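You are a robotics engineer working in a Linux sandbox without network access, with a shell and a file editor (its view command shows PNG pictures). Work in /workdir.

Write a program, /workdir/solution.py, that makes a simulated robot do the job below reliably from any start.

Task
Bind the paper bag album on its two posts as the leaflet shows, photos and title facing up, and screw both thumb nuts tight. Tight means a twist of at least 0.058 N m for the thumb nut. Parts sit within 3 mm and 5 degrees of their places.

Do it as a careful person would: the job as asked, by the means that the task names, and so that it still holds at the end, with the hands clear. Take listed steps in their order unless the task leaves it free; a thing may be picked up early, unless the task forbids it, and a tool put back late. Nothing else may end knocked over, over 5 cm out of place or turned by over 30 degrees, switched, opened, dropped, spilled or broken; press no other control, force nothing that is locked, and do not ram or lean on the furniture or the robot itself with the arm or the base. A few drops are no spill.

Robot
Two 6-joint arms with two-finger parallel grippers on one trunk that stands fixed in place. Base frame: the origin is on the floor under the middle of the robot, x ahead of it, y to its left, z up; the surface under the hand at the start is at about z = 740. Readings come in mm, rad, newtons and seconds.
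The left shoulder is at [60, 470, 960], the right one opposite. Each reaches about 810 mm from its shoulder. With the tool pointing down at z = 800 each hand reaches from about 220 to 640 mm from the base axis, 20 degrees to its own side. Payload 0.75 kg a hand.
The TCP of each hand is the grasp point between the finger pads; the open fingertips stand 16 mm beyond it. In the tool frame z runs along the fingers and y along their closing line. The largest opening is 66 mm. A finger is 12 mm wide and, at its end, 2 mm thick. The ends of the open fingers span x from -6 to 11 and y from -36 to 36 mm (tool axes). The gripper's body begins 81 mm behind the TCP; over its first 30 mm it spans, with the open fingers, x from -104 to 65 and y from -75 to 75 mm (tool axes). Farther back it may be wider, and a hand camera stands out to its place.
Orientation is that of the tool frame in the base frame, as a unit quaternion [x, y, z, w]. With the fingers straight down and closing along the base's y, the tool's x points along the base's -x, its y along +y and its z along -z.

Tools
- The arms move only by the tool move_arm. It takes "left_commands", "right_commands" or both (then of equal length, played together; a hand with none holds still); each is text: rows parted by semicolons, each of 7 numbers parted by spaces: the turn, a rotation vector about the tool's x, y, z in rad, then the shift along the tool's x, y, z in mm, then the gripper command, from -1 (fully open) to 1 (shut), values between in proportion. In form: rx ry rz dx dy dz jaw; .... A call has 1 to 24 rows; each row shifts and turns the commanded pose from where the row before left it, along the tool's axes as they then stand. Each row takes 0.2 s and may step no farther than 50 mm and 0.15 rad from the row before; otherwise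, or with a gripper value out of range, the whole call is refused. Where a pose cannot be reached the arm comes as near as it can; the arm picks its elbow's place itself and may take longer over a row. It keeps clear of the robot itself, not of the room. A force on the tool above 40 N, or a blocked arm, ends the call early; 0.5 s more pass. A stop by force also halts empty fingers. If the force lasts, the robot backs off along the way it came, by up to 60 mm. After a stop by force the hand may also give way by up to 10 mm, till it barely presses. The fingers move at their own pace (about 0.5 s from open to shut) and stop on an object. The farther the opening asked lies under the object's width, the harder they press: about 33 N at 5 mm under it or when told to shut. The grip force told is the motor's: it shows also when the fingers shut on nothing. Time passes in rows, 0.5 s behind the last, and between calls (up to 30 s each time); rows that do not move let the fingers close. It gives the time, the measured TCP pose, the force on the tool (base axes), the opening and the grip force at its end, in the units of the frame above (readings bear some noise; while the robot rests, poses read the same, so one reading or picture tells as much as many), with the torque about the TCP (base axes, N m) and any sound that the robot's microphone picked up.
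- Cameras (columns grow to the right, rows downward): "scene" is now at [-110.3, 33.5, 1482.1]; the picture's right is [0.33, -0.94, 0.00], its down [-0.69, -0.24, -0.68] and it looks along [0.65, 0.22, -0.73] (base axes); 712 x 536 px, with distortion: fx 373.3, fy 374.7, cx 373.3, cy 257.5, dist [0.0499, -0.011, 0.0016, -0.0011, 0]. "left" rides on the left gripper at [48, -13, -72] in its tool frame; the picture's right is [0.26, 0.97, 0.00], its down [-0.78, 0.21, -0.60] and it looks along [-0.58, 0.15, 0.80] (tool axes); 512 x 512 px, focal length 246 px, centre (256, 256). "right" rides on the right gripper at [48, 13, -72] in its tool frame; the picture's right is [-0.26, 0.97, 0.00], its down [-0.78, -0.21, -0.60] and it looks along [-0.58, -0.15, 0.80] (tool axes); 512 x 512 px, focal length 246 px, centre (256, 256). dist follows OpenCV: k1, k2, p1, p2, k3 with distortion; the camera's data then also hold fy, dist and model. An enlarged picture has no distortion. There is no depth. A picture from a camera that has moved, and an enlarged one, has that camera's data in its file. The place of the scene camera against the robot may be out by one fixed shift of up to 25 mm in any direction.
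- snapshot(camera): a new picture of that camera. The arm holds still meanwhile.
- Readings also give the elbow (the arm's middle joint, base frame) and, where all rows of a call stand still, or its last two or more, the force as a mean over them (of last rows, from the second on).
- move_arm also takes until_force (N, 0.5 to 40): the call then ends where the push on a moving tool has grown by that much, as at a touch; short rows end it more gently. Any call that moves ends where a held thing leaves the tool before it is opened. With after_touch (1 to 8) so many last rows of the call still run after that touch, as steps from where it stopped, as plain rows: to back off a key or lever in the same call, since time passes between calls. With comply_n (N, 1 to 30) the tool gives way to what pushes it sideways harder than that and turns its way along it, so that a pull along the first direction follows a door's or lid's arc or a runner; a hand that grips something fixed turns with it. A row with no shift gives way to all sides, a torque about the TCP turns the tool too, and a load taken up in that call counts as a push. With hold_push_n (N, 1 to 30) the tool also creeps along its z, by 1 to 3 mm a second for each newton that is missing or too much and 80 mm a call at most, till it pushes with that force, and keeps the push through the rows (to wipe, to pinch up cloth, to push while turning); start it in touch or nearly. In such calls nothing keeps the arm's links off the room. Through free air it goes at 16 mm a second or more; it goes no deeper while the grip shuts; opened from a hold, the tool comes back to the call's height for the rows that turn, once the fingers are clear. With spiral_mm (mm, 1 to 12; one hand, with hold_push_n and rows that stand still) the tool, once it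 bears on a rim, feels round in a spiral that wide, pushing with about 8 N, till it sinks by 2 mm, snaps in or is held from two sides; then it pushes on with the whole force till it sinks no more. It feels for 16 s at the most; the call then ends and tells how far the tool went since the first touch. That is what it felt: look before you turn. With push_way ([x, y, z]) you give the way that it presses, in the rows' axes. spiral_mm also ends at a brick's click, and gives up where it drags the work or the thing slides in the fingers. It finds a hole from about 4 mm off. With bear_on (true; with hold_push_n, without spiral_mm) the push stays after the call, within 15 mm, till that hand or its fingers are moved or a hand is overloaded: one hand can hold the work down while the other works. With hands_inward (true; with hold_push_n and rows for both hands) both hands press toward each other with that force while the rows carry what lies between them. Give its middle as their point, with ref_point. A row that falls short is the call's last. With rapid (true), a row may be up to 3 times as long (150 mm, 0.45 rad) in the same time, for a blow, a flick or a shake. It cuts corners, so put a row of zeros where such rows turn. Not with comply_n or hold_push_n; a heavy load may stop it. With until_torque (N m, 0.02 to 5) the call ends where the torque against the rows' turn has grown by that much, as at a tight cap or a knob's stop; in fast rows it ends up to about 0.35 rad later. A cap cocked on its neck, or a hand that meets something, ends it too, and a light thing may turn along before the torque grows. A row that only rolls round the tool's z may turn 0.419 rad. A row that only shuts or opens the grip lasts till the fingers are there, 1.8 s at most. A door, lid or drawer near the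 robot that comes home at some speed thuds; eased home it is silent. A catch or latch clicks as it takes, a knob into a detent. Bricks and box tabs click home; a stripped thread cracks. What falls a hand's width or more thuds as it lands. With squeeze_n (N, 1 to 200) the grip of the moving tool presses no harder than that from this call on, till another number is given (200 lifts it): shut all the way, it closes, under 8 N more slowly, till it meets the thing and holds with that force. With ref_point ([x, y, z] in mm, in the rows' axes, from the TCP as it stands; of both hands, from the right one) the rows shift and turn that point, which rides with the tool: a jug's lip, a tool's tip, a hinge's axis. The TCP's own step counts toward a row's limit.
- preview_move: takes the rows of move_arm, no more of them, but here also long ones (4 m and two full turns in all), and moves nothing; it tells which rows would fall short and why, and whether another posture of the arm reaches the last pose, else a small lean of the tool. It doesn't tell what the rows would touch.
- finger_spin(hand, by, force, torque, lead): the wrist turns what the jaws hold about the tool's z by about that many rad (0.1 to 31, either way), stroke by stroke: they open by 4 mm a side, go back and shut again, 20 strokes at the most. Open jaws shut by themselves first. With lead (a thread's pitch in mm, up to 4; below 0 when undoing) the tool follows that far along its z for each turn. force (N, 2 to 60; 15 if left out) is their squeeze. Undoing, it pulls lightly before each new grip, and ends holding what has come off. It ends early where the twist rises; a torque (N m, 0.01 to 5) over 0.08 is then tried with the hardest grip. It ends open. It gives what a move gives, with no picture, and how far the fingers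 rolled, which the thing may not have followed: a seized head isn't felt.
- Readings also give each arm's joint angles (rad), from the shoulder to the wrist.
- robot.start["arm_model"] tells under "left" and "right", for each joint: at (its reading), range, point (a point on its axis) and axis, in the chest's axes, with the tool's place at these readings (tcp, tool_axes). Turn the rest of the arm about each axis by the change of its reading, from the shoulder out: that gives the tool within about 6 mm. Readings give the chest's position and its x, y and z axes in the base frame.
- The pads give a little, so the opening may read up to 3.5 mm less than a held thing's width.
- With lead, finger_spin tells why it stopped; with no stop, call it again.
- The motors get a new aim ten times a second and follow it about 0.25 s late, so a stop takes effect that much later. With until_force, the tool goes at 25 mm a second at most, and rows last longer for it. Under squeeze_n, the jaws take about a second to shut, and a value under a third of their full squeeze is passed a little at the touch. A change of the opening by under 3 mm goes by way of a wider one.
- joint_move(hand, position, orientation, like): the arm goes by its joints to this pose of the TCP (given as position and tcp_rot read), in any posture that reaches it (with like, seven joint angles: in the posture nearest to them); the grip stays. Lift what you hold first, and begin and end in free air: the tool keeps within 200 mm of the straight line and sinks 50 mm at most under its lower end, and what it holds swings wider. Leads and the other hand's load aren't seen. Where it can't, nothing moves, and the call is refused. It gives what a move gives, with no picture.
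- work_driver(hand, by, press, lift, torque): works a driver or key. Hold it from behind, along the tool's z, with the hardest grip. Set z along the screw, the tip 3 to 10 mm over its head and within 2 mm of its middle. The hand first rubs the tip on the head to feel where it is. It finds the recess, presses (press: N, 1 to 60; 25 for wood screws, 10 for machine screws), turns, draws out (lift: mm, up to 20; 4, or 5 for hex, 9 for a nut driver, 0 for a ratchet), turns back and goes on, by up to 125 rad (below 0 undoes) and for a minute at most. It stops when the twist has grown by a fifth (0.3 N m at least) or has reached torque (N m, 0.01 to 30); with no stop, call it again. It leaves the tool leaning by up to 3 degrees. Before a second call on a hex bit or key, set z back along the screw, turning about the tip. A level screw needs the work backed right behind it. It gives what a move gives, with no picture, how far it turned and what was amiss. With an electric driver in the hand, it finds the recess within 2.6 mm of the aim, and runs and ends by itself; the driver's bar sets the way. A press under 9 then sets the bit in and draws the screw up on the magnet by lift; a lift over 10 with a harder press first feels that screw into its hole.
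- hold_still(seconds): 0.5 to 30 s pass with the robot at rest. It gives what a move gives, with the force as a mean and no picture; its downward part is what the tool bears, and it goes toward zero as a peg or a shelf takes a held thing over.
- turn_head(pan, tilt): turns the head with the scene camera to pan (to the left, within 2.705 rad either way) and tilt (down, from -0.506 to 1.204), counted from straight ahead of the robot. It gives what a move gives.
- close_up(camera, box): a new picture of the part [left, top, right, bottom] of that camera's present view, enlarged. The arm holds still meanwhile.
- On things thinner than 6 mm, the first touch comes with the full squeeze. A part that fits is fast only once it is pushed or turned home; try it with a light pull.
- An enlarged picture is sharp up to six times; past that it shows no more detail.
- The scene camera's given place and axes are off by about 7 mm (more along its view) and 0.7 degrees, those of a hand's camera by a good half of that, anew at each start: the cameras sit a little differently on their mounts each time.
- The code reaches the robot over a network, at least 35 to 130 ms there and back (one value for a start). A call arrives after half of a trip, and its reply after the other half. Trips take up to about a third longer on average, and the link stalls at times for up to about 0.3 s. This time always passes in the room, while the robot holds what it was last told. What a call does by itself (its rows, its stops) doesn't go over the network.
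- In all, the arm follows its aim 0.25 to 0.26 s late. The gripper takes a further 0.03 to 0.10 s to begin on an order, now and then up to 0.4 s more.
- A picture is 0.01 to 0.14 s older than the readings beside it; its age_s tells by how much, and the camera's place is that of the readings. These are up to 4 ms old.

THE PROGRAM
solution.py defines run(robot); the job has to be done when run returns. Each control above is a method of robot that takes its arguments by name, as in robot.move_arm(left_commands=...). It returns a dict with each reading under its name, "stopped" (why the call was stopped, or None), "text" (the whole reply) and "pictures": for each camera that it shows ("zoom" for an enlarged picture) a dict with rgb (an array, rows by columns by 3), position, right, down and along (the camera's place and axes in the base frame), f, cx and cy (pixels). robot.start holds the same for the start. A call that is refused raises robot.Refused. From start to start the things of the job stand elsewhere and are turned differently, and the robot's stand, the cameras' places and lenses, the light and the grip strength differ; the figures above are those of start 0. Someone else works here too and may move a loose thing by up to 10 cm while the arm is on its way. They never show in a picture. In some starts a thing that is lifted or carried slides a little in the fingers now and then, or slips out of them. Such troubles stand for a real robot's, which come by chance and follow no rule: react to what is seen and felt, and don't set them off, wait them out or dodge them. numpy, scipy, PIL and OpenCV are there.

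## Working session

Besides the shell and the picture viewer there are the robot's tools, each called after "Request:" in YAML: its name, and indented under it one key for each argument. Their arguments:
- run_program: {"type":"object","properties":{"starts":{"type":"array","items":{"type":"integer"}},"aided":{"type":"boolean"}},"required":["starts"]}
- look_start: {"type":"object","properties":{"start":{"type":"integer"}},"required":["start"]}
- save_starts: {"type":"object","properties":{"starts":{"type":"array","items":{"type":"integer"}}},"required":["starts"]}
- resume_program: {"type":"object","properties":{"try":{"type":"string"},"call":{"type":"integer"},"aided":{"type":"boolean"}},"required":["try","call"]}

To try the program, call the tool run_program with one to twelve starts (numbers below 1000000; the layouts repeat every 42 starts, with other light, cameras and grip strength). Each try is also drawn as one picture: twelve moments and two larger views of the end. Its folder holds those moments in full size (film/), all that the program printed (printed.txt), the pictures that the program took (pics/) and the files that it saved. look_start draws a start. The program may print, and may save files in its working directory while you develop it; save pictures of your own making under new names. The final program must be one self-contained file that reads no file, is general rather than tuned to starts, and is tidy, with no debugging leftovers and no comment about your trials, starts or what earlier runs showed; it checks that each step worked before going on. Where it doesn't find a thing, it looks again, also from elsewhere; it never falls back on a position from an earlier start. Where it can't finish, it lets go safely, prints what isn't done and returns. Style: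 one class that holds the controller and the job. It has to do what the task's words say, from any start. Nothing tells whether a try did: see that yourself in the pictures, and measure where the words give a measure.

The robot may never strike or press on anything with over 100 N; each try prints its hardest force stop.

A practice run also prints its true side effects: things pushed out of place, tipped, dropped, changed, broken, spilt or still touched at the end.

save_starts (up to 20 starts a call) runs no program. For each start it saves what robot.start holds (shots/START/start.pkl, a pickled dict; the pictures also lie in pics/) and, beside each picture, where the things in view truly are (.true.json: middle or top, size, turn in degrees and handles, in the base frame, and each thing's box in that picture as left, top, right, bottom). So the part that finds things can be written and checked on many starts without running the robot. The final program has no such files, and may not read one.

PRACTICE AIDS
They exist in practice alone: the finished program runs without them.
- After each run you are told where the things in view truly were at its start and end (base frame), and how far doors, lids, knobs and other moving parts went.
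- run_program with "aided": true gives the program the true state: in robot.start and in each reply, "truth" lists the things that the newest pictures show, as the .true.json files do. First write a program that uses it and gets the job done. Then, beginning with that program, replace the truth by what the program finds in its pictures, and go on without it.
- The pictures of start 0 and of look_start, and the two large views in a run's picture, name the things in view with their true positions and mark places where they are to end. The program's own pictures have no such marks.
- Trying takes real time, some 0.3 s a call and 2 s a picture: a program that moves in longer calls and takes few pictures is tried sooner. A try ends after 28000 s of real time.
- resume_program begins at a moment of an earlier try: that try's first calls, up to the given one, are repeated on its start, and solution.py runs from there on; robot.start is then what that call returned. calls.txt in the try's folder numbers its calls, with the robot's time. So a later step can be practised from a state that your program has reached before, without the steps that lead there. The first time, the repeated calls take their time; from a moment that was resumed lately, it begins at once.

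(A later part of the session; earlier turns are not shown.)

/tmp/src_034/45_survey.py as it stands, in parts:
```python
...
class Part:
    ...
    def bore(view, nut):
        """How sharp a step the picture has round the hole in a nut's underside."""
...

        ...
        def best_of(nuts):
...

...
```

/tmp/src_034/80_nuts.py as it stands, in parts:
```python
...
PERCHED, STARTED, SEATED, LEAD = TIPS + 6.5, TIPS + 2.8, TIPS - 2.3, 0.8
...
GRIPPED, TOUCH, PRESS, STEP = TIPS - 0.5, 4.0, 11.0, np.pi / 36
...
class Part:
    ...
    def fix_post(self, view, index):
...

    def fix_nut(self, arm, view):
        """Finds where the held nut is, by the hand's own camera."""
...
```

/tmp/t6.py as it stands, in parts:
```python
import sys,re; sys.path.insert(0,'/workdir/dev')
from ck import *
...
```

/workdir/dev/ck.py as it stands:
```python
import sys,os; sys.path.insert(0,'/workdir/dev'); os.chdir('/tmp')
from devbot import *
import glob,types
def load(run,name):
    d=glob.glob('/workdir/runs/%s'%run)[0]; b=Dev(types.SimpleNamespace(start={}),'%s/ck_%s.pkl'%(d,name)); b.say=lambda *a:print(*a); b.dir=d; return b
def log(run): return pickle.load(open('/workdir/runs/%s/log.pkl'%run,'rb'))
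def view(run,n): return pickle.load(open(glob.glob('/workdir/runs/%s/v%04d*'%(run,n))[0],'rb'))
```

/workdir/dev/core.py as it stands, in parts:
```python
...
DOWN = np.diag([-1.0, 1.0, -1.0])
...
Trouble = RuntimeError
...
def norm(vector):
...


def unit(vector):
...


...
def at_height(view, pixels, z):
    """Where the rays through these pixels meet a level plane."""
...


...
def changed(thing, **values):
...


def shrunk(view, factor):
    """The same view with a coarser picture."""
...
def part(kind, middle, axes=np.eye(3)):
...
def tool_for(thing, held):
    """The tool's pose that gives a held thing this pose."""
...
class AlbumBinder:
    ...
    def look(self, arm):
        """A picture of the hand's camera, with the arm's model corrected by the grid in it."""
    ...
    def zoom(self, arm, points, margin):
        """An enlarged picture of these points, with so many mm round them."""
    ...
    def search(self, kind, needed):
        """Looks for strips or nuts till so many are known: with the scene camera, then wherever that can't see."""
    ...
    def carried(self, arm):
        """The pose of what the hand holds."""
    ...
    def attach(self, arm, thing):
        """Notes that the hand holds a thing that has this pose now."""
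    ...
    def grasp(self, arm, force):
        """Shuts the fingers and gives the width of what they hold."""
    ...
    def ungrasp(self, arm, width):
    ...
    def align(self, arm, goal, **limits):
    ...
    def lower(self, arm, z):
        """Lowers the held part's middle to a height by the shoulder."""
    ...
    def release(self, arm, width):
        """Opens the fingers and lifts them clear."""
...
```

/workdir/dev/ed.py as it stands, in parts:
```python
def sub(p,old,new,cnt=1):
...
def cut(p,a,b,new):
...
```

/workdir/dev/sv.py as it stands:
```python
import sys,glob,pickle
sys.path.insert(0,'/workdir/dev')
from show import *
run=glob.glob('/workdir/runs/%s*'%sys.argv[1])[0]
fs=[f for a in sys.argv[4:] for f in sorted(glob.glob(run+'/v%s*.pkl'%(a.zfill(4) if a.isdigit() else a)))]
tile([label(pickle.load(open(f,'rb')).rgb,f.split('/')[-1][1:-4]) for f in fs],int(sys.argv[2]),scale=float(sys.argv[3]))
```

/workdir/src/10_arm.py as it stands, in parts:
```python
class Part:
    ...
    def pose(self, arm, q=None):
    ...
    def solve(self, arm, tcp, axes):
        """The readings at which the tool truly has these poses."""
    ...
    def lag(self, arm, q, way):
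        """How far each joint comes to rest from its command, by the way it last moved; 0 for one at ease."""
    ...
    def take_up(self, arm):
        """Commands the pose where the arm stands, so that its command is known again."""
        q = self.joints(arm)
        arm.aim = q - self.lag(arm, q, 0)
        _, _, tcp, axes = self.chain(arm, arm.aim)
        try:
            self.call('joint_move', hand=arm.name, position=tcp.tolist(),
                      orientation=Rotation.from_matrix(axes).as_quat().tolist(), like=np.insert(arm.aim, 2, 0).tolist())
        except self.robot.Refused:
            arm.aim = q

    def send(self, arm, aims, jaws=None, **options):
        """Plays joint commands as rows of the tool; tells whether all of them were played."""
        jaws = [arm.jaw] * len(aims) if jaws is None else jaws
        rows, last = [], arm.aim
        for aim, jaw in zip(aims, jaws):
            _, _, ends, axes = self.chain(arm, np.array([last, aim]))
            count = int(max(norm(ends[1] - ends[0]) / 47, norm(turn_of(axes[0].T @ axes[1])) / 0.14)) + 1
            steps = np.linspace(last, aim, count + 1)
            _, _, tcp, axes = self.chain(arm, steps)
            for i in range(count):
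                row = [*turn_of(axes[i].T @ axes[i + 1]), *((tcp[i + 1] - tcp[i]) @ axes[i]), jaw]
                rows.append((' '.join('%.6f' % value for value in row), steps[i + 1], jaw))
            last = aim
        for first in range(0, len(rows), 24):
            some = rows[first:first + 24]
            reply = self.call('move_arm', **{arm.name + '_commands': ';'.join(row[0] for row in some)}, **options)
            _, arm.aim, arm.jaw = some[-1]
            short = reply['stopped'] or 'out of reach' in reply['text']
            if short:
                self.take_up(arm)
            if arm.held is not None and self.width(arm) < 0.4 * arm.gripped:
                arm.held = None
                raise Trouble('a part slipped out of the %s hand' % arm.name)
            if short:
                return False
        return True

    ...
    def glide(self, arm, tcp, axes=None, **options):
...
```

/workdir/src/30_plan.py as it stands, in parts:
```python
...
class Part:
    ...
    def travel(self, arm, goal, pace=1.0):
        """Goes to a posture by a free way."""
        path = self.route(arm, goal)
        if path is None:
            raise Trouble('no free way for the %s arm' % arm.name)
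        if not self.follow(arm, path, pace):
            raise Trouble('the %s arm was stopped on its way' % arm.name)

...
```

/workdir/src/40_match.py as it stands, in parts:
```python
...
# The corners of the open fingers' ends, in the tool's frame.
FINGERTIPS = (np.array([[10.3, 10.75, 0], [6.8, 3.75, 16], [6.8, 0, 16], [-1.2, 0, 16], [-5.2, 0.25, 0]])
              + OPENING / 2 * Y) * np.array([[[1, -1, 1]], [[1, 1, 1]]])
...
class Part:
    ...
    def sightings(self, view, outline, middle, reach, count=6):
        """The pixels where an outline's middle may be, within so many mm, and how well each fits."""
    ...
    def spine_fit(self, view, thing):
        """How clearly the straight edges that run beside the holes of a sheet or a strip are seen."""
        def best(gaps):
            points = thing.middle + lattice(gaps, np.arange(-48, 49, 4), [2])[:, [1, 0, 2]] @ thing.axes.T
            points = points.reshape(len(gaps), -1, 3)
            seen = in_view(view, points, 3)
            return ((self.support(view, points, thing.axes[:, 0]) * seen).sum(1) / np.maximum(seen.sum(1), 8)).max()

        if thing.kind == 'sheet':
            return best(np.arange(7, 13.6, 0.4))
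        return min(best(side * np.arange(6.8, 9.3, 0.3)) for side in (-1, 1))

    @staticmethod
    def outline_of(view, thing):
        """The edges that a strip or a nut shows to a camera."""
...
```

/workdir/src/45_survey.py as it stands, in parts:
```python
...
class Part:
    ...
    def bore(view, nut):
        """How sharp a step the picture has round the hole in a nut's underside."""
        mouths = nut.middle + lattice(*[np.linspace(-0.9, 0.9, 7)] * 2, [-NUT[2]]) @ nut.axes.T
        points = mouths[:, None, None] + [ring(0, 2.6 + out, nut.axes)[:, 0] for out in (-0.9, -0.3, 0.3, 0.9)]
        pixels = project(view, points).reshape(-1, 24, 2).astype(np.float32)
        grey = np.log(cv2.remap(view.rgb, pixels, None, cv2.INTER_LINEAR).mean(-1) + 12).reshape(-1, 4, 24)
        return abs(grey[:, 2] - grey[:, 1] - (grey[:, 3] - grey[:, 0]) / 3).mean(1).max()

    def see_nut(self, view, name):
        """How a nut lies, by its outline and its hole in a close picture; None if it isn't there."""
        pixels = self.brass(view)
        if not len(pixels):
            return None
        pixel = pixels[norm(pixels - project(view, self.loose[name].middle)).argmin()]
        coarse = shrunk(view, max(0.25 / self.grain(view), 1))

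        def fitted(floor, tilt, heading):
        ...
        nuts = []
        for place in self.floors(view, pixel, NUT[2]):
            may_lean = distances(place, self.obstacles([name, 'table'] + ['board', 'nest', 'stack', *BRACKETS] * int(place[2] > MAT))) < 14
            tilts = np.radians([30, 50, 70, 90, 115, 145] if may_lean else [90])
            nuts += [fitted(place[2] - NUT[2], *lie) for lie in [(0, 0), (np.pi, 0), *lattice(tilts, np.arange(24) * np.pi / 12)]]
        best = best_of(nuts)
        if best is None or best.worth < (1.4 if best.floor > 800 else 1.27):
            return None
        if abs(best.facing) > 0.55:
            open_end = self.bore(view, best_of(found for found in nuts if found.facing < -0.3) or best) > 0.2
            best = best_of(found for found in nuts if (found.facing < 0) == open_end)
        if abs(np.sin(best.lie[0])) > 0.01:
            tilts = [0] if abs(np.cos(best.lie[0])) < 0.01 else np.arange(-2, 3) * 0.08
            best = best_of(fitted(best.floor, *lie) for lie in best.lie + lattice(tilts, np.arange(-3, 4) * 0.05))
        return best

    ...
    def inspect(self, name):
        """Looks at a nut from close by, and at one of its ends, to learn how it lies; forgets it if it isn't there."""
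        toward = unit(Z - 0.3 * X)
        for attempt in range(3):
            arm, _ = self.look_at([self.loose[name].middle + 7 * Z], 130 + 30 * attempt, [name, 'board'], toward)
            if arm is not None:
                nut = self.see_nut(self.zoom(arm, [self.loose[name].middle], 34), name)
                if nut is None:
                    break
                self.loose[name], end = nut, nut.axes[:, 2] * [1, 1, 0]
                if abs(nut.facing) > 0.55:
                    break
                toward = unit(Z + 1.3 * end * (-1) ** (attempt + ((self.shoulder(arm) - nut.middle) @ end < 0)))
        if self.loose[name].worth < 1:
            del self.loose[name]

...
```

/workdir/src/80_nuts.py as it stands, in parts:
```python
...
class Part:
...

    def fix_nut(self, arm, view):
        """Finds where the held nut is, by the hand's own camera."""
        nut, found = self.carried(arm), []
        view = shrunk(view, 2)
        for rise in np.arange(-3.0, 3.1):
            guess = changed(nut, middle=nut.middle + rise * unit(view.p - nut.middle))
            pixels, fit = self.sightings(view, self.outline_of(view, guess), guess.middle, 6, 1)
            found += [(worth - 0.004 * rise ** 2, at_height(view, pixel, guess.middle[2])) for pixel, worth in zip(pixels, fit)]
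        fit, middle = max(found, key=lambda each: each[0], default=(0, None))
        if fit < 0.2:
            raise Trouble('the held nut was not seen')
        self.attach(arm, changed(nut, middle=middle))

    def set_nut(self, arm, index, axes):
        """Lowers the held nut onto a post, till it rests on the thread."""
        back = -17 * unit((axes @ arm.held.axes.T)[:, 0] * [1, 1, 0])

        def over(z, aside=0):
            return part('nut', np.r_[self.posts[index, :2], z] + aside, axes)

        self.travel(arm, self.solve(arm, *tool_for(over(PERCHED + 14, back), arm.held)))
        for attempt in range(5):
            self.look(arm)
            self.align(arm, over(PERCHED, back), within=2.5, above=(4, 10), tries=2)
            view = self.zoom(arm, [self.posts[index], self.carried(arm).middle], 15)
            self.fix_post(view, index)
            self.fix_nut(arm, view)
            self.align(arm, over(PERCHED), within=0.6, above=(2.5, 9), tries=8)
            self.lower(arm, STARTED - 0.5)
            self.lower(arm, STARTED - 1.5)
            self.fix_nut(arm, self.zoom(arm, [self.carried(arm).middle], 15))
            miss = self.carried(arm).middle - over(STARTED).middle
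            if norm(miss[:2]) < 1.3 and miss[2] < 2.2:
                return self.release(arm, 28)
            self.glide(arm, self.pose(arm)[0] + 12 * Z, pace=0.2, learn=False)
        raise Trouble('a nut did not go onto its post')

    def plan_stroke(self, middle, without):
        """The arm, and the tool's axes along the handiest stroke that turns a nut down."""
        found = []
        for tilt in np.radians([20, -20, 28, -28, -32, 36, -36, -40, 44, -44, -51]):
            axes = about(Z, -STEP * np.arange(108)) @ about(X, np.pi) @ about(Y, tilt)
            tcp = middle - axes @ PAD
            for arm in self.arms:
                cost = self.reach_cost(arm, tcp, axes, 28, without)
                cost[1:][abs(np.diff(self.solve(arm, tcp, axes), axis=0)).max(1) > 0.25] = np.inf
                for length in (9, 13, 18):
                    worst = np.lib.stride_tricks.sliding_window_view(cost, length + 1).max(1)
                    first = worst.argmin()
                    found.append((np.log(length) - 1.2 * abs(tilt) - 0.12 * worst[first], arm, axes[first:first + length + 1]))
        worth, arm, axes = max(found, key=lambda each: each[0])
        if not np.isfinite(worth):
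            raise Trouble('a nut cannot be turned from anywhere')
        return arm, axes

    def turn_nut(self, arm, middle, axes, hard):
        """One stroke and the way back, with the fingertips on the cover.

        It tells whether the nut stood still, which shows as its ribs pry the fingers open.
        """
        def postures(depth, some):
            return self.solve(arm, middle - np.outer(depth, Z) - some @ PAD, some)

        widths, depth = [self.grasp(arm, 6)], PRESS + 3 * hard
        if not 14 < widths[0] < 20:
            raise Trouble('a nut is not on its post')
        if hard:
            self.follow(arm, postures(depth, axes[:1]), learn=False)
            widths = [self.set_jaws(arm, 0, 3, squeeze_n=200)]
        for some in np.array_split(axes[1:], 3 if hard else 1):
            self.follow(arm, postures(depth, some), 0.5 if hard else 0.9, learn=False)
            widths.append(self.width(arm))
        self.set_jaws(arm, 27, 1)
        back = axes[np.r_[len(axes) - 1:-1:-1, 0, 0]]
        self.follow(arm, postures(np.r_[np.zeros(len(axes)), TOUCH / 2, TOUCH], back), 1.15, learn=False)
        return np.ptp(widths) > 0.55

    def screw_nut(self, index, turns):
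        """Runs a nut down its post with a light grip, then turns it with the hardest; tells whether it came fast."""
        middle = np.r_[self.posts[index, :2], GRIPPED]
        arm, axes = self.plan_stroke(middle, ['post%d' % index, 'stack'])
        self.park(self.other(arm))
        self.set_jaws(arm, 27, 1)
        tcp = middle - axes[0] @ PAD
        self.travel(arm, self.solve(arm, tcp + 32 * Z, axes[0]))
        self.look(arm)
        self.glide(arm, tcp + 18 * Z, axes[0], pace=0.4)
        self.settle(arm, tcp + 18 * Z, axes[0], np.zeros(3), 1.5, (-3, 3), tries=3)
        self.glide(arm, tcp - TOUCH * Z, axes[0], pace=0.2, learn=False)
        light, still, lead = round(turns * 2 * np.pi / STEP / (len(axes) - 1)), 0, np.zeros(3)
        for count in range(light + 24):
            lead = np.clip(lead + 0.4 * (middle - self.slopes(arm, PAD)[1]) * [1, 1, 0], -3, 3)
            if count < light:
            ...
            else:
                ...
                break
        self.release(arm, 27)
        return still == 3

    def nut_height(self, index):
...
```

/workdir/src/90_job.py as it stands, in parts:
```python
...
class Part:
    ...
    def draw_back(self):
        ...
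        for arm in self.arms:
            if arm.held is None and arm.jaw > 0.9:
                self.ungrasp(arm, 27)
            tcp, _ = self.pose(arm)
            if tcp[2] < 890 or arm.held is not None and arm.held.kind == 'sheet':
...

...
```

```bash
cd /workdir; cat > /tmp/e4.py <<'EOF'
import sys; sys.path.insert(0,'/workdir/dev')
from ed import *
sub('src/40_match.py','''(np.array([[10.3, 10.75, 0], [6.8, 3.75, 16], [6.8, 0, 16], [-1.2, 0, 16], [-5.2, 0.25, 0]])''',
 '''(np.array([[10.9, 10.75, 0], [7.4, 3.75, 16], [7.4, 0, 16], [-0.6, 0, 16], [-4.6, 0.25, 0]])''')
sub('src/10_arm.py','''        arm.aim = q - self.lag(arm, q, 0)
''','''        arm.aim, arm.calls = q - self.lag(arm, q, 0), 0
''')
sub('src/10_arm.py','rows=0','calls=0')
sub('src/10_arm.py','''            _, arm.aim, arm.jaw = some[-1]
''','''            (_, arm.aim, arm.jaw), arm.calls = some[-1], arm.calls + 1
''')
sub('src/30_plan.py','''        """Goes to a posture by a free way."""
''','''        """Goes to a posture by a free way."""
        if arm.calls > 25:
            self.take_up(arm)
''')
cut('src/45_survey.py','''        grey = np.log(cv2.remap(view.rgb, pixels, None, cv2.INTER_LINEAR).mean(-1) + 12).reshape(-1, 4, 24)''','    def see_nut','''        soft = cv2.GaussianBlur(view.rgb[..., :2].astype(np.float32), (0, 0), 0.8)
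        logs = np.log(cv2.remap(soft, pixels, None, cv2.INTER_LINEAR) + 8).reshape(-1, 4, 24, 2)
        return norm(logs[:, 2] - logs[:, 1] - (logs[:, 3] - logs[:, 0]) / 3).mean(1).max()

''')
sub('src/45_survey.py','''        if abs(best.facing) > 0.55:
            open_end = self.bore(view, best_of(found for found in nuts if found.facing < -0.3) or best) > 0.2
            best = best_of(found for found in nuts if (found.facing < 0) == open_end)
''','''        sure = False
        if abs(best.facing) > 0.55:
            step = self.bore(view, best_of(found for found in nuts if found.facing < -0.3) or best)
            best, sure = best_of(found for found in nuts if (found.facing < 0) == (step > 0.11)), not 0.08 < step < 0.25
''')
sub('src/45_survey.py','''        return best

    def look_at''','''        return changed(best, sure=sure)

    def look_at''')
sub('src/45_survey.py','''                self.loose[name], end = nut, nut.axes[:, 2] * [1, 1, 0]
                if abs(nut.facing) > 0.55:
                    break
''','''                self.loose[name], end = nut, nut.axes[:, 2] * [1, 1, 0] + 0.3 * nut.axes[2, 2] ** 8 * Y
                if nut.sure:
                    break
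''')
cut('src/80_nuts.py','    def fix_nut','    def plan_stroke','''    def fix_nut(self, arm, view):
        """Finds where the held nut is, by the hand's own camera."""
        nut, coarse = self.carried(arm), shrunk(view, 2)
        pixels, fit = self.sightings(coarse, self.outline_of(coarse, nut), nut.middle, 6, 1)
        if fit.sum() < 0.2:
            raise Trouble('the held nut was not seen')
        self.attach(arm, changed(nut, middle=at_height(coarse, pixels[0], nut.middle[2])))

    def set_nut(self, arm, index, axes):
        """Lowers the held nut onto a post, till it rests on the thread; once there, it is not lifted again."""
        back = -17 * unit((axes @ arm.held.axes.T)[:, 0] * [1, 1, 0])

        def over(z, aside=0):
            return part('nut', np.r_[self.posts[index, :2], z] + aside, axes)

        self.travel(arm, self.solve(arm, *tool_for(over(PERCHED + 14, back), arm.held)))
        for attempt in range(5):
            self.look(arm)
            self.align(arm, over(PERCHED, back), within=2.5, above=(4, 10), tries=2)
            view = self.zoom(arm, [self.posts[index], self.carried(arm).middle], 15)
            self.fix_post(view, index)
            self.fix_nut(arm, view)
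            if self.bore(view, changed(self.carried(arm), axes=DOWN @ axes)) > 0.3:
                raise Trouble('the held nut is upside down')
            self.align(arm, over(PERCHED), within=0.6, above=(3.5, 9), tries=8)
            self.lower(arm, STARTED - 0.5)
            for slide in range(4):
                self.lower(arm, STARTED - 1.5)
                self.fix_nut(arm, self.zoom(arm, [self.carried(arm).middle], 15))
                miss = self.carried(arm).middle - over(STARTED).middle
                if norm(miss[:2]) < 1.3 and miss[2] < 2.2 or norm(miss[:2]) > 3.5 or slide == 3:
                    break
                self.glide(arm, self.pose(arm)[0] - miss * [1, 1, 0] - Z, pace=0.1, learn=False)
            if norm(miss[:2]) < 3.5:
                return self.release(arm, 28)
            self.glide(arm, self.pose(arm)[0] + 12 * Z, pace=0.2, learn=False)
        raise Trouble('a nut did not go onto its post')

''')
sub('src/80_nuts.py','''        widths, depth = [self.grasp(arm, 6)], PRESS + 3 * hard
        if not 14 < widths[0] < 20:
''','''        widths, depth = [self.grasp(arm, 10)], PRESS + 3 * hard
        if widths[0] > 19.5:
            widths = [self.grasp(arm, 18)]
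        if not 14 < widths[0] < 20:
''')
sub('src/80_nuts.py','[1, 1, 0], -3, 3)','[1, 1, 0], -8, 8)')
sub('src/80_nuts.py','''        self.release(arm, 27)
        return still == 3''','''        self.release(arm, 27)
        self.take_up(arm)
        return still == 3''')
sub('src/90_job.py','''            if arm.held is None and arm.jaw > 0.9:
                self.ungrasp(arm, 27)
''','''            if arm.jaw > 0.9 and (arm.held is None or self.on_thread(arm)):
                self.ungrasp(arm, 27)
''')
sub('src/80_nuts.py','''    def plan_stroke''','''    def on_thread(self, arm):
        """Whether the hand's load is a nut that may have caught on a post."""
        miss = self.carried(arm).middle - self.posts
        return arm.held.kind == 'nut' and norm(miss[:, :2]).min() < 3.5 and miss[0, 2] < 6

    def plan_stroke''')
EOF
python3 /tmp/e4.py; python3 dev/build.py; cat /tmp/t6.py; sed -n 60,100p runs/034_start106/out.txt | cut -c1-220
```

```text
import sys,re; sys.path.insert(0,'/workdir/dev')
from ck import *
for f in sorted(glob.glob('/workdir/runs/03[4-9]*/out.txt')):
    run=f.split('/')[-2]; lines=open(f).read().split('\n')
    if not any('held nut' in l for l in lines) or (sys.argv[1:] and not run.startswith(sys.argv[1])): continue
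    L=log(run); B=np.array([t for t in L[0][3]['truth'] if 'board' in t['name']][0]['centre'])*[1,1,0] if any('board' in t['name'] for t in L[0][3].get('truth',[])) else load(run,'prepare').B
    row=''
    for i,l in enumerate(lines):
        m=re.search(r'(\d+)\s+held nut \[(.*?)\] rel \[(.*?)\]',l)
        if m:
            n=int(m[1]); rel=np.array(m[3].split(),float).reshape(2,3); d=np.array(m[2].split(),float)
            hover='post moved' in lines[i-1]
            if hover: row='%s %d hover z%.1f d%.1f'%(run[9:],n,rel[0,2],d[2]); continue
            k=abs(rel[:,0]).argmin(); T=L[n-1][3]['truth']
            nut=min([t for t in T if 'nut' in t['name']],key=lambda t:norm(np.array(t['centre'])-B-[5+70*k,52,852]))
            bc=[t['centre'] for t in T if 'back' in t['name']]
            print(row,'| set',rel[k],'d%.1f'%d[2],'true',(np.array(nut['centre'])-(np.array(bc[0])-[40,0,826] if bc else B)-[5+70*k,52,850]).astype(int),'t',nut['tilt'],'F',L[n-2][3]['left_ft_force'][2],'->',lines[i+1].split()[1],[x.split('Error')[1][2:22] for x in lines[i+1:i+9] if 'TROUBLE' in x])
92 STEP bind_sheet (1, 0) t 139.9 real 161
93   jaws 30 -> 29.7 0.0 dt 1.5
95 look right True 2.5 [-0.45  0.03 -0.16]
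96   settle 1.15 in 0
97   jaws 0 -> 6.8 26.3 dt 1.0
102 look left True 4.3 [ 0.05  0.18 -0.29]
103   holes fit 0.70 moved [-0.31  0.43 -2.64 -0.31  0.33 -3.11] rel [ -0.07 -13.17  23.19   0.11 -13.26  22.98]
104   settle 0.64 in 1
105   holes fit 0.67 moved [ 0.32 -0.1  -0.71  0.32 -0.22 -0.86] rel [ 1.38  0.6  10.65  1.55  0.28  9.69]
107   settle 0.20 in 2
110   holes fit 0.67 moved [-0.41  0.51  0.71 -0.41  0.36  0.92] rel [-1.11  0.98 -0.67 -0.93  0.95 -0.37]
111   jaws 14 -> 13.9 0.5 dt 1.7
113   posts fit 0.58 [ 4.38 51.84 74.32 51.88]
113   uppermost page
113 CHECK bind_sheet1
113 STEP bind_strip (3, 0) t 174.2 real 196
113   plan strip8 left 6.2 final [-130.95   47.05  760.  ] tool [ 0.36 -0.19 -0.91] skew 0.30
116   jaws 27.02 -> 27.3 0.1 dt 1.4
118 look left True 2.2 [ 0.03  0.52 -0.51]
119   loose fit 0.85 share 0.86 [-130.95   47.13  760.  ] moved [0.   0.08 0.  ] 0.0
120   settle 1.24 in 0
121   settle 0.41 in 0
123   jaws 0 -> 18.7 11.8 dt 1.3
124 STOP stopped in row 4 (left hand): the held thing left the tool; the commanded pose is now the measured one t: 194.4 | left_position: [376.3, 88.3, 790.5] | left_tcp_rot: [0.948, -0.242, 0.206, 0.031] | left_ft_force
125 TROUBLE RuntimeError('a part slipped out of the left hand') send:417 < follow:438 < glide:453 < take:1632 < carry:1665 < fetch:1682 < bind_strip:1703
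126   TRUTH page[39, 0, 810] y-90 t0; strip[88, -126, 760] y-101 t0; page[39, 0, 818] y-90 t0; strip[-77, -73, 760] y-18 t0; page[-3, -235, 819] y-180 t92; strip[39, 52, 812] y90 t0; page[-61, -235, 819] y-180 t92; strip
127   jaws 27 -> 27.1 0.1 dt 1.6
130 STEP bind_strip (3, 1) t 207.2 real 222
132 look left True 6.5 [-0.07 -0.61  0.  ]
133   posts fit 0.64 [ 4.34 52.05 74.4  52.12]
133   uppermost page
137   survey s[88, -126, 760] s[-77, -73, 760] s[-131, 46, 760] n[-41, 194, 764] n[59, 395, 749]
137   plan strip14 left 5.8 final [-131.3    45.65  760.  ] tool [ 0.37 -0.17 -0.91] skew 0.30
138   jaws 27.02 -> 27.1 0.1 dt 5.0
141 look left True 3.6 [ 0.3   0.22 -0.04]
142   loose fit 0.81 share 0.88 [-131.22   45.5   760.  ] moved [ 0.08 -0.15  0.  ] 0.1
143   settle 0.25 in 0
144   settle 1.34 in 0
146   jaws 0 -> 18.7 12.7 dt 1.3
147 STOP stopped in row 4 (left hand): the held thing left the tool; the commanded pose is now the measured one t: 236.4 | left_position: [376.8, 87.0, 792.5] | left_tcp_rot: [0.953, -0.218, 0.209, 0.025] | left_ft_force
148 TROUBLE RuntimeError('a part slipped out of the left hand') send:417 < follow:438 < glide:453 < take:1632 < carry:1665 < fetch:1682 < bind_strip:1703
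```

```bash
cd /workdir; for r in runs/03[34]_*; do awk -v r=${r#runs/} '/plan strip/{p=$0; sk=$NF; pl=1; tool=$0; sub(/.*tool/,"",tool); arm=$4} pl&&/jaws 0 ->/{w=$5; f=$6; pl=2; n=NR} pl==2&&NR==n+1{ if(sk>0.05|| w>17.2 || $2=="STOP") print r,arm,tool,"w",w,"F",f,$2; pl=0}' $r/out.txt; done; python3 dev/sv.py 034_start106 3 1 118 119 141 2>&1 | tail -2
```

```text
033_start64 left  [ 0.36 -0.19 -0.91] skew 0.30 w 18.6 F 12.3 STOP
033_start64 left  [-0.01 -0.41 -0.91] skew 0.30 w 17.7 F 12.0 STOP
033_start64 left  [ 0.04 -0.4  -0.91] skew 0.30 w 15.1 F 13.0 look
033_start64 right  [ 0.74  0.08 -0.67] skew 0.30 w 15.3 F 12.6 look
033_start69 right  [ 0.43  0.46 -0.78] skew 0.60 w 0.0 F 10.9 jaws
033_start69 right  [ 0.43  0.46 -0.78] skew 0.60 w 0.0 F 14.1 jaws
033_start69 right  [ 0.43  0.46 -0.78] skew 0.60 w 0.0 F 19.3 jaws
033_start69 right  [ 0.43  0.46 -0.78] skew 0.60 w 0.0 F 18.5 jaws
033_start69 right  [ 0.43  0.46 -0.78] skew 0.60 w 0.0 F 19.0 jaws
033_start69 right  [ 0.43  0.46 -0.78] skew 0.60 w 30.0 F 0.0 jaws
033_start69 right  [ 0.43  0.46 -0.78] skew 0.60 w 0.0 F 18.4 jaws
033_start69 right  [ 0.44  0.47 -0.77] skew 0.60 w 0.0 F 26.1 jaws
033_start69 right  [ 0.45  0.46 -0.77] skew 0.60 w 0.0 F 5.8 jaws
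033_start69 right  [ 0.45  0.46 -0.77] skew 0.60 w 21.1 F 13.0 STOP
033_start69 right  [ 0.39  0.63 -0.67] skew 0.30 w 0.0 F 5.7 jaws
033_start75 left  [-0.03 -0.63 -0.78] skew 0.30 w 15.3 F 12.6 look
033_start75 left  [ 0.16 -0.61 -0.78] skew 0.30 w 15.3 F 12.8 look
034_start106 left  [ 0.36 -0.19 -0.91] skew 0.30 w 18.7 F 11.8 STOP
034_start106 left  [ 0.37 -0.17 -0.91] skew 0.30 w 18.7 F 12.7 STOP
034_start106 left  [-0.01 -0.41 -0.91] skew 0.30 w 18.3 F 12.5 STOP
034_start106 left  [ 0.   -0.41 -0.91] skew 0.30 w 18.7 F 12.2 STOP
034_start106 left  [ 0.02 -0.41 -0.91] skew 0.30 w 18.0 F 12.6 STOP
034_start106 left  [ 0.04 -0.41 -0.91] skew 0.30 w 18.5 F 12.7 STOP
034_start106 right  [ 0.74  0.08 -0.67] skew 0.30 w 15.2 F 11.9 look
034_start48 right  [ 0.48  0.22 -0.85] skew 0.30 w 15.2 F 14.3 look
```

```bash
cd /workdir; cat > /tmp/t15.py <<'EOF'
import sys,re; sys.path.insert(0,'/workdir/dev')
from ck import *
for d in sorted(glob.glob('/workdir/runs/03[34]*')):
    run=d.split('/')[-1]
    try: L=log(run)
    except: continue
    lines=open(d+'/out.txt').read().split('\n'); row=[]
    for i,l in enumerate(lines):
        if 'STEP bind_sheet' in l and ', 0)' in l:
            j=next((k for k in range(i,min(i+14,len(lines))) if 'jaws 0 ->' in lines[k]),None)
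            if j is None: continue
            n=int(lines[j].split()[0]); w=[L[m][3].get('right_grip_width') for m in (n-1,n,n+1)]
            h=next((lines[k] for k in range(j,min(j+6,len(lines))) if 'holes fit' in lines[k]),None)
            if h: mv=np.array(re.search(r'moved \[(.*?)\]',h)[1].split(),float); s='%s(%.0f,%.0f;%.0f)'%(h.split()[3],mv[0],mv[1],mv[4]-mv[1])
            else: s='--'
            row.append('%.1f/%.1f %s'%(w[0],w[2],s))
            F=L[n-1][3]['right_gripper_force']
    print(run[:3],run[9:],'F%.0f'%F,' | '.join(row))
EOF
python3 /tmp/t15.py; grep -h "STOP" runs/034_start53/out.txt runs/034_start61/out.txt | cut -c1-200;  grep -h "TRUTH" runs/034_start53/out.txt runs/034_start61/out.txt | cut -c1-500 | sed -n '1p;7p'
```

```text
033 42 F25 6.9/6.9 0.00(15,23;-25)
033 45 F24 6.7/6.6 --
033 47 F21 6.9/6.7 0.63(-1,3;2) | 6.7/6.7 0.58(1,-0;-0) | 6.7/6.7 0.64(1,-1;-0) | 6.9/6.7 0.66(-0,-1;-0) | 2.5/2.5 0.73(1,-1;-1)
033 51 F20 6.9/6.9 0.60(-0,-0;-0) | 6.9/6.9 0.63(-0,-1;-0) | 6.9/6.9 0.60(0,-1;-0) | 6.9/6.9 0.70(0,-1;-0) | 2.5/2.5 0.50(-0,-1;0)
033 58 F27 6.8/6.8 0.66(-0,0;0) | 6.8/6.8 0.57(-1,1;0) | 6.8/6.8 0.60(-1,1;0) | 6.8/6.8 0.69(-1,1;0) | 2.4/2.4 0.61(-2,1;1)
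033 59 F29 6.7/6.7 0.64(3,1;-0) | 6.7/6.7 0.69(1,0;-0) | 6.7/6.7 -- | 6.7/6.7 0.65(-1,1;0) | 2.6/2.6 0.68(1,-0;-0)
033 62 F21 7.0/6.8 0.65(2,-1;-2) | 7.0/6.8 0.17(-1,8;6)
033 64 F33 6.7/6.6 0.52(21,-0;-12) | 6.6/6.6 0.57(10,3;-6) | 6.9/6.6 0.69(5,-1;-3) | 6.7/6.6 0.70(-0,0;-0) | 2.4/2.3 0.70(0,0;0)
033 66 F33 6.5/6.5 0.62(-1,1;0) | 6.5/6.5 0.63(-1,2;1) | 6.5/6.5 0.62(-2,0;1) | 6.5/6.5 0.32(-11,12;8) | 2.3/2.3 0.57(-3,1;1)
033 69 F33 6.6/6.6 0.62(1,-1;-0) | 6.6/6.6 0.53(0,-1;-0) | 6.6/6.6 0.49(-3,1;3) | 6.6/6.6 0.67(0,-0;0)
033 75 F33 6.8/6.5 0.66(1,-1;-0) | 6.8/6.5 0.59(1,-1;-0) | 6.8/6.5 0.68(1,-0;-0) | 6.8/6.5 0.69(1,-1;-0) | 2.4/2.4 0.73(0,-1;-0)
033 82 F33 6.7/6.7 0.62(1,-1;-0) | 6.7/6.7 0.69(-0,0;-0) | 6.7/6.7 0.66(0,-1;-0) | 6.7/6.7 0.65(-0,-1;-0) | 2.2/2.2 0.46(1,-1;-0)
034 104 F33 6.7/6.5 0.68(6,1;-4)
034 106 F26 6.6/6.6 0.72(0,-0;-0) | 6.8/6.6 0.70(-0,0;-0) | 6.8/6.8 0.58(1,1;0) | 6.8/6.8 0.60(-0,1;0) | 2.4/2.4 0.61(0,0;-0)
034 124 F29 6.8/6.8 0.73(1,-0;-0) | 6.8/6.8 0.29(7,1;2) | 6.8/6.8 0.79(3,-3;-2) | 6.8/6.8 0.80(-1,-0;-0) | 2.4/2.4 0.75(0,-1;-0)
034 48 F24 7.0/6.6 0.73(2,-2;-1) | 6.6/6.6 0.72(4,-3;-3) | 6.6/6.6 0.67(1,-2;-0) | 6.6/6.6 0.61(-1,-1;0) | 2.3/2.3 0.58(8,1;-4)
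034 52 F32 6.6/6.6 0.68(1,-1;-0) | 6.6/6.6 0.63(0,-0;0) | 6.6/6.6 0.61(-0,-2;-0) | 6.6/6.6 0.59(1,0;0) | 2.4/2.4 0.59(-1,0;0)
034 53 F23 6.8/6.8 0.64(-7,2;5) | 6.8/6.8 0.64(0,0;-0) | 6.8/0.0 --
034 56 F24 6.8/6.8 0.73(0,0;0) | 6.8/6.8 0.78(1,1;0) | 6.8/6.8 0.76(1,1;0) | 6.8/6.8 0.78(-0,1;0) | 2.7/2.7 0.71(-2,2;1)
034 61 F26 6.8/6.8 0.63(1,4;1) | 6.8/6.8 0.64(3,2;-1) | 6.8/0.6 --
034 67 F33 6.7/6.7 0.50(0,1;-0) | 6.7/6.7 0.51(0,1;0) | 6.7/6.7 0.57(0,1;0) | 6.7/6.7 0.78(-0,1;-0) | 2.4/2.4 0.63(-0,0;0)
034 84 F33 6.7/6.7 0.71(0,-1;-0) | 6.7/6.7 0.64(0,-0;-0) | 6.7/6.7 0.60(0,-1;-0) | 6.7/6.7 0.55(1,-0;-0) | 2.2/2.2 0.53(-0,-0;0)
034 87 F33 6.5/6.5 0.57(-0,-0;-0) | 6.5/6.5 -- | 6.5/6.5 0.53(-1,-0;0) | 6.8/6.5 0.43(-1,2;0) | 2.3/2.3 0.55(-0,-0;-0)
034 89 F33 6.7/6.6 0.65(0,-2;-0) | 6.7/6.6 0.35(-6,11;-0) | 6.7/6.6 0.74(-0,-1;-0) | 6.7/6.6 0.60(8,-1;-6) | 2.2/2.2 0.75(0,-1;-0)
147 STOP stopped in row 6 (right hand): the held thing left the tool; the commanded pose is now the measured one t: 225.5 | left_position: [493.9, 222.4, 959.1] | left_tcp_rot: [0.894, 0.433, -0.006, 
149   TRUTH page[40, 0, 810] y-90 t0; strip[40, 53, 820] y90 t0; page[42, 0, 818] y-89 t0; strip[-121, 128, 760] y71 t0; page[-4, -278, 838] y94 t92; strip[148, 233, 760] y5 t0; page[-61, -235, 819] y-180 t92; strip[41, 52, 812] y-90 t0; cover[117, -235, 822] y-18 t90; nut[-84, -23, 765] y23 t0; nut[-71, -91, 765] y86 t0; cover[40, 1, 826] y-90 t0; board[0, 0, 774] y-90 t0;
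150   TRUTH page[40, -1, 810] y-90 t0; strip[153, 103, 760] y172 t0; page[40, 0, 818] y-90 t0; strip[41, 51, 820] y-90 t0; page[1, -292, 920] y95 t94; strip[41, 52, 812] y-90 t0; page[-61, -235, 819] y-180 t92; strip[-49, 289, 760] y136 t0; cover[117, -235, 822] y-10 t90; nut[-3, 151, 765] y-100 t0; nut[66, 264, 765] y-126 t0; cover[40, 0, 826] y-90 t0; board[0, 0, 774] y-90 t0;
```

```bash
cd /workdir; cat > /tmp/t16.py <<'EOF'
import sys,re; sys.path.insert(0,'/workdir/dev')
from ck import *
def show(run,step):
    L=log(run); b=load(run,'prepare'); lines=open('/workdir/runs/%s/out.txt'%run).read().split('\n')
    i=[k for k,l in enumerate(lines) if 'STEP bind_sheet (%d, 0)'%step in l][0]
    n=int(next(l for l in lines[i:] if 'jaws 0 ->' in l).split()[0]); print(run,step)
    for m in range(n-2,n+5):
        _,c,k,r,A=L[m]
        if 'right_position' not in r: continue
        b.now=r; b.right.state=A[1][1]; p,R=b.pose(b.right)
        T=[t for t in r.get('truth',[]) if 'page' in t['name'] or 'front' in t['name']]
        t=min(T,key=lambda t:norm(np.array(t['centre'])-b.B-p)) if T else None
        print(' ',m+1,c[:4],k.get('right_commands','').count(';')+1,'t',r['t'],p.round(),'w',r['right_grip_width'],r['right_gripper_force'],'F',r['right_ft_force'],t and ((np.array(t['centre'])-b.B-p)@R).round(),t and (t['name'][:6],t['yaw'],t['tilt']))
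for a in [('034_start53',2),('034_start61',2),('033_start64',0),('033_start66',3),('034_start53',0),('034_start87',1),('034_start89',3)]: show(*a)
EOF
python3 /tmp/t16.py
```

```text
034_start53 2
  144 move 1 t 220.9 [  -1. -276.  867.] w 29.8 0.0 F [3.6, 2.8, -1.2] [-19.  -1.  60.] ('paper ', -180.0, 92)
  145 move 1 t 221.9 [  -2. -277.  867.] w 6.8 22.7 F [4.2, 2.1, 0.2] [-18.  -0.  61.] ('paper ', -172.0, 91)
  146 move 4 t 223.4 [  -2. -275.  899.] w 6.8 23.1 F [-0.6, -0.6, -4.2] [-18.  -0.  61.] ('paper ', 173.0, 90)
  147 move 6 t 225.5 [  -0. -277. 1010.] w 0.0 17.5 F [3.0, 0.7, 2.1] [-146.   -6.   90.] ('paper ', 94.0, 92)
  148 join 1 t 226.4 [  -0. -277. 1010.] w 0.0 18.1 F [2.2, 1.6, -0.4] [-146.   -7.   90.] ('paper ', 94.0, 92)
  150 move 1 t 227.6 [  -1. -277. 1010.] w 27.0 0.1 F [-1.0, -0.3, -2.4] [-147.   -6.   90.] ('paper ', 94.0, 92)
034_start61 2
  146 move 1 t 208.9 [  -2. -277.  867.] w 29.6 0.0 F [-2.0, 0.6, -1.3] [-23.  -1.  60.] ('paper ', -180.0, 92)
  147 move 1 t 209.9 [  -2. -277.  867.] w 6.8 26.5 F [0.8, -0.5, -0.1] [-23.   1.  60.] ('paper ', 180.0, 91)
  148 move 4 t 211.2 [  -3. -277.  897.] w 6.8 25.9 F [-0.9, -0.1, -4.3] [-23.   0.  60.] ('paper ', 162.0, 90)
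  149 move 6 t 213.0 [  -3. -277. 1007.] w 0.6 26.3 F [1.3, -0.4, -4.9] [-84.   4.  27.] ('paper ', 95.0, 94)
  151 move 1 t 214.5 [  -3. -277. 1007.] w 26.6 0.0 F [-2.1, 0.0, -0.2] [-147.  -58.  125.] ('paper ', 180.0, 92)
  152 move 1 t 218.9 [  -3. -277. 1007.] w 26.6 0.0 F [-1.4, 0.5, -0.2] [-147.  -58.  125.] ('paper ', 180.0, 92)
033_start64 0
  48 move 4 t 69.4 [  56. -276.  867.] w 30.0 0.1 F [-9.9, -1.6, 1.7] [-21.  -0.  59.] ('paper ', -180.0, 91)
  49 move 1 t 70.4 [  57. -276.  867.] w 6.7 32.9 F [-8.5, -0.9, 1.9] [-21.   0.  59.] ('paper ', 178.0, 90)
  50 move 4 t 71.8 [  57. -276.  899.] w 6.6 33.0 F [2.8, 1.1, -4.3] [-22.   0.  59.] ('paper ', -172.0, 90)
  51 move 6 t 73.6 [  55. -277. 1008.] w 6.6 33.2 F [-0.6, -0.4, -5.4] [-21.   0.  60.] ('paper ', 33.0, 90)
  52 move 24 t 79.6 [  88. -501. 1082.] w 6.6 33.4 F [1.5, 0.0, 3.1] [-16.  -2.  63.] ('paper ', 166.0, 59)
  53 move 23 t 84.8 [ -1. -62. 883.] w 6.6 32.8 F [-5.5, -5.6, 2.0] [-11.  -2.  66.] ('paper ', -100.0, 5)
033_start66 3
  198 move 4 t 296.3 [ -60. -278.  867.] w 29.6 0.1 F [-5.5, -3.6, 3.3] [-20.  -1.  61.] ('paper ', -180.0, 92)
  199 move 1 t 297.4 [ -59. -277.  867.] w 6.5 33.1 F [-5.5, -2.3, 2.7] [-20.   0.  61.] ('paper ', 179.0, 90)
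  200 move 4 t 298.8 [ -60. -277.  896.] w 6.5 32.9 F [-1.3, -0.4, -4.6] [-30.   1.  67.] ('paper ', 99.0, 90)
  201 move 6 t 300.6 [ -60. -277. 1007.] w 6.5 33.1 F [-0.5, 1.1, -5.1] [-30.   2.  66.] ('paper ', 100.0, 90)
  202 move 24 t 306.9 [ 102. -325. 1068.] w 6.5 32.5 F [1.4, 2.0, 2.5] [-31.  -0.  67.] ('paper ', 174.0, 71)
  203 move 18 t 311.1 [ -2. -61. 880.] w 6.5 32.8 F [1.4, 2.2, 1.5] [-33.  -1.  66.] ('paper ', -86.0, 6)
034_start53 0
  48 move 1 t 69.1 [  56. -276.  868.] w 30.0 0.0 F [5.0, 1.9, -1.1] [-20.  -0.  60.] ('paper ', -180.0, 91)
  49 move 1 t 70.1 [  56. -276.  868.] w 6.8 23.1 F [5.5, 2.6, 0.5] [-20.  -0.  60.] ('paper ', -165.0, 91)
  50 move 4 t 71.5 [  57. -277.  899.] w 6.8 22.8 F [-0.3, 0.6, -4.6] [-19.  -0.  60.] ('paper ', 160.0, 91)
  51 move 6 t 73.4 [  56. -278. 1007.] w 6.8 22.9 F [-0.6, -0.3, -3.9] [-19.   0.  61.] ('paper ', 145.0, 91)
  52 move 24 t 79.5 [ 103. -270. 1001.] w 6.8 23.3 F [-7.8, -8.5, -1.0] [-19.   1.  60.] ('paper ', -170.0, 82)
  53 move 19 t 83.9 [ -2. -62. 877.] w 6.8 22.4 F [-2.7, -4.4, 2.3] [-26.   1.  61.] ('paper ', -86.0, 7)
034_start87 1
  120 move 4 t 210.8 [-118. -277.  868.] w 29.6 0.0 F [-3.5, -3.0, 2.2] [-18.  -2.  62.] ('paper ', -180.0, 92)
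  121 move 1 t 211.8 [-117. -276.  867.] w 6.5 32.8 F [-5.5, -4.1, 3.9] [-19.  -0.  61.] ('paper ', -171.0, 90)
  122 move 5 t 213.4 [-116. -278.  899.] w 6.5 33.1 F [-1.7, 1.4, -4.3] [-19.   0.  61.] ('paper ', -98.0, 90)
  123 move 6 t 215.2 [-117. -277. 1008.] w 6.5 33.0 F [0.4, -0.2, -4.6] [-19.   0.  61.] ('paper ', 163.0, 90)
  125 move 6 t 236.8 [-116. -277. 1054.] w 6.5 32.8 F [0.4, 0.4, -5.0] [-18.   1.  61.] ('paper ', -178.0, 91)
  126 move 1 t 240.8 [-115. -276. 1057.] w 6.5 32.9 F [2.0, 1.2, -4.3] [-18.   0.  60.] ('paper ', -171.0, 91)
034_start89 3
  224 move 4 t 341.8 [ -60. -277.  867.] w 29.5 0.2 F [1.2, -1.4, 2.5] [-26.  -1.  58.] ('paper ', 180.0, 92)
  225 move 1 t 342.8 [ -59. -276.  867.] w 6.7 32.7 F [-0.5, -0.5, 4.1] [-26.   0.  58.] ('paper ', -170.0, 90)
  226 move 4 t 344.1 [ -59. -278.  898.] w 6.6 33.0 F [-0.9, -0.4, -4.3] [-26.  -0.  58.] ('paper ', 89.0, 90)
  227 move 6 t 345.9 [ -59. -276. 1007.] w 6.6 33.1 F [-0.9, 0.1, -5.8] [-26.  -1.  58.] ('paper ', 49.0, 90)
  228 move 24 t 351.8 [ -50. -412.  946.] w 6.6 32.6 F [1.8, -0.7, 3.0] [-25.  -0.  58.] ('paper ', 129.0, 73)
  229 move 24 t 357.2 [  5. -70. 887.] w 6.6 33.4 F [1.2, 0.1, 0.8] [-21.   1.  60.] ('paper ', -97.0, 4)
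  230 move 1 t 357.9 [ -1. -61. 881.] w 6.6 33.2 F [0.9, 1.9, 1.4] [-20.   1.  60.] ('paper ', -95.0, 6)
```

```bash
cd /workdir; cat > /tmp/t17.py <<'EOF'
import sys,re; sys.path.insert(0,'/workdir/dev')
from ck import *
# in-hand motion of held things by the truth, call to call
for d in sorted(glob.glob('/workdir/runs/03[34]*')):
    run=d.split('/')[-1]
    try: L=log(run); b=load(run,'prepare')
    except: continue
    ev=[]
    for si,side in enumerate(('left','right')):
        last=None; arm=getattr(b,side); lift=0
        for n,c,k,r,A in L:
            if side+'_position' not in r or c!='move_arm': continue
            if r[side+'_gripper_force']<5 or r[side+'_grip_width']<1: last=None; continue
            b.now=r; arm.state=A[si][1]; p,R=b.pose(arm); w=r[side+'_grip_width']
            T=[t for t in r.get('truth',[]) if any(x in t['name'] for x in (('page','front') if w<10 else ('strip','nut')))]
            if not T: continue
            t=min(T,key=lambda t:norm(np.array(t['centre'])-b.B-p)); loc=(np.array(t['centre'])-b.B-p)@R
            if norm(loc)>(80 if w<10 else 60): continue
            if last is not None and last[0]==t['name'] and norm(loc-last[1])>3.5 and not ('nut' in t['name'] and p[2]>840 and p[2]<870 and abs(p[1]-52)<25):
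                ev.append('%d:%s t%.0f rows%d d%s'%(n,t['name'].split()[-1],r['t'],k.get(side+'_commands','').count(';')+1,(loc-last[1]).round().astype(int).tolist()))
            last=(t['name'],loc)
    print(run[9:],' | '.join(ev)[:420])
EOF
python3 /tmp/t17.py
```

```text
42 
45 59:page t120 rows24 d[39, -2, 12] | 60:page t121 rows5 d[-3, 3, -6] | 64:page t123 rows7 d[-6, 0, -7] | 80:page t150 rows24 d[-12, 1, -4] | 81:page t153 rows13 d[14, -3, 5] | 86:page t164 rows24 d[-22, -8, -2] | 91:page t176 rows24 d[9, 11, -3] | 92:page t179 rows13 d[13, -2, 5] | 97:page t190 rows24 d[-22, -7, -3] | 102:page t202 rows24 d[9, 10, -2] | 103:page t205 rows13 d[12, -2, 4] | 110:page t215 rows24 d[-22, -
47 56:page t89 rows24 d[-5, 1, 1]
51 
58 
59 
62 56:page t85 rows24 d[5, -2, 0] | 121:page t183 rows24 d[50, -1, 0] | 173:page t266 rows24 d[-34, 2, -5] | 174:page t272 rows24 d[-17, 3, -12] | 230:page t352 rows8 d[4, -1, 3]
64 233:strip t364 rows24 d[-1, -1, 3] | 884:nut t1468 rows24 d[3, 3, -1] | 52:page t80 rows24 d[5, -2, 4] | 53:page t85 rows23 d[6, 0, 2] | 103:page t159 rows24 d[1, 0, 5]
66 105:page t163 rows6 d[-3, 1, -1] | 107:page t174 rows20 d[2, -1, 4] | 200:page t299 rows4 d[-10, 1, 6] | 206:page t313 rows3 d[-3, -1, -1]
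69 167:page t252 rows24 d[-5, 0, 1]
75 
82 
104 154:strip t282 rows24 d[0, -9, -3] | 52:page t79 rows19 d[4, 0, 3]
106 
124 133:strip t218 rows24 d[-4, 0, 4] | 99:page t165 rows24 d[3, -1, 2] | 162:page t271 rows24 d[3, 1, -1]
48 241:strip t337 rows4 d[7, 0, 9] | 244:strip t344 rows5 d[-8, 1, -7] | 288:cover t409 rows24 d[4, 0, 4]
52 
53 53:page t84 rows19 d[-6, 0, 1]
56 
61 103:page t154 rows24 d[0, -1, 3]
67 
84 
87 
89 99:page t167 rows24 d[3, 1, 0] | 126:page t202 rows24 d[7, 1, -1] | 229:page t357 rows24 d[4, 1, 2]
```

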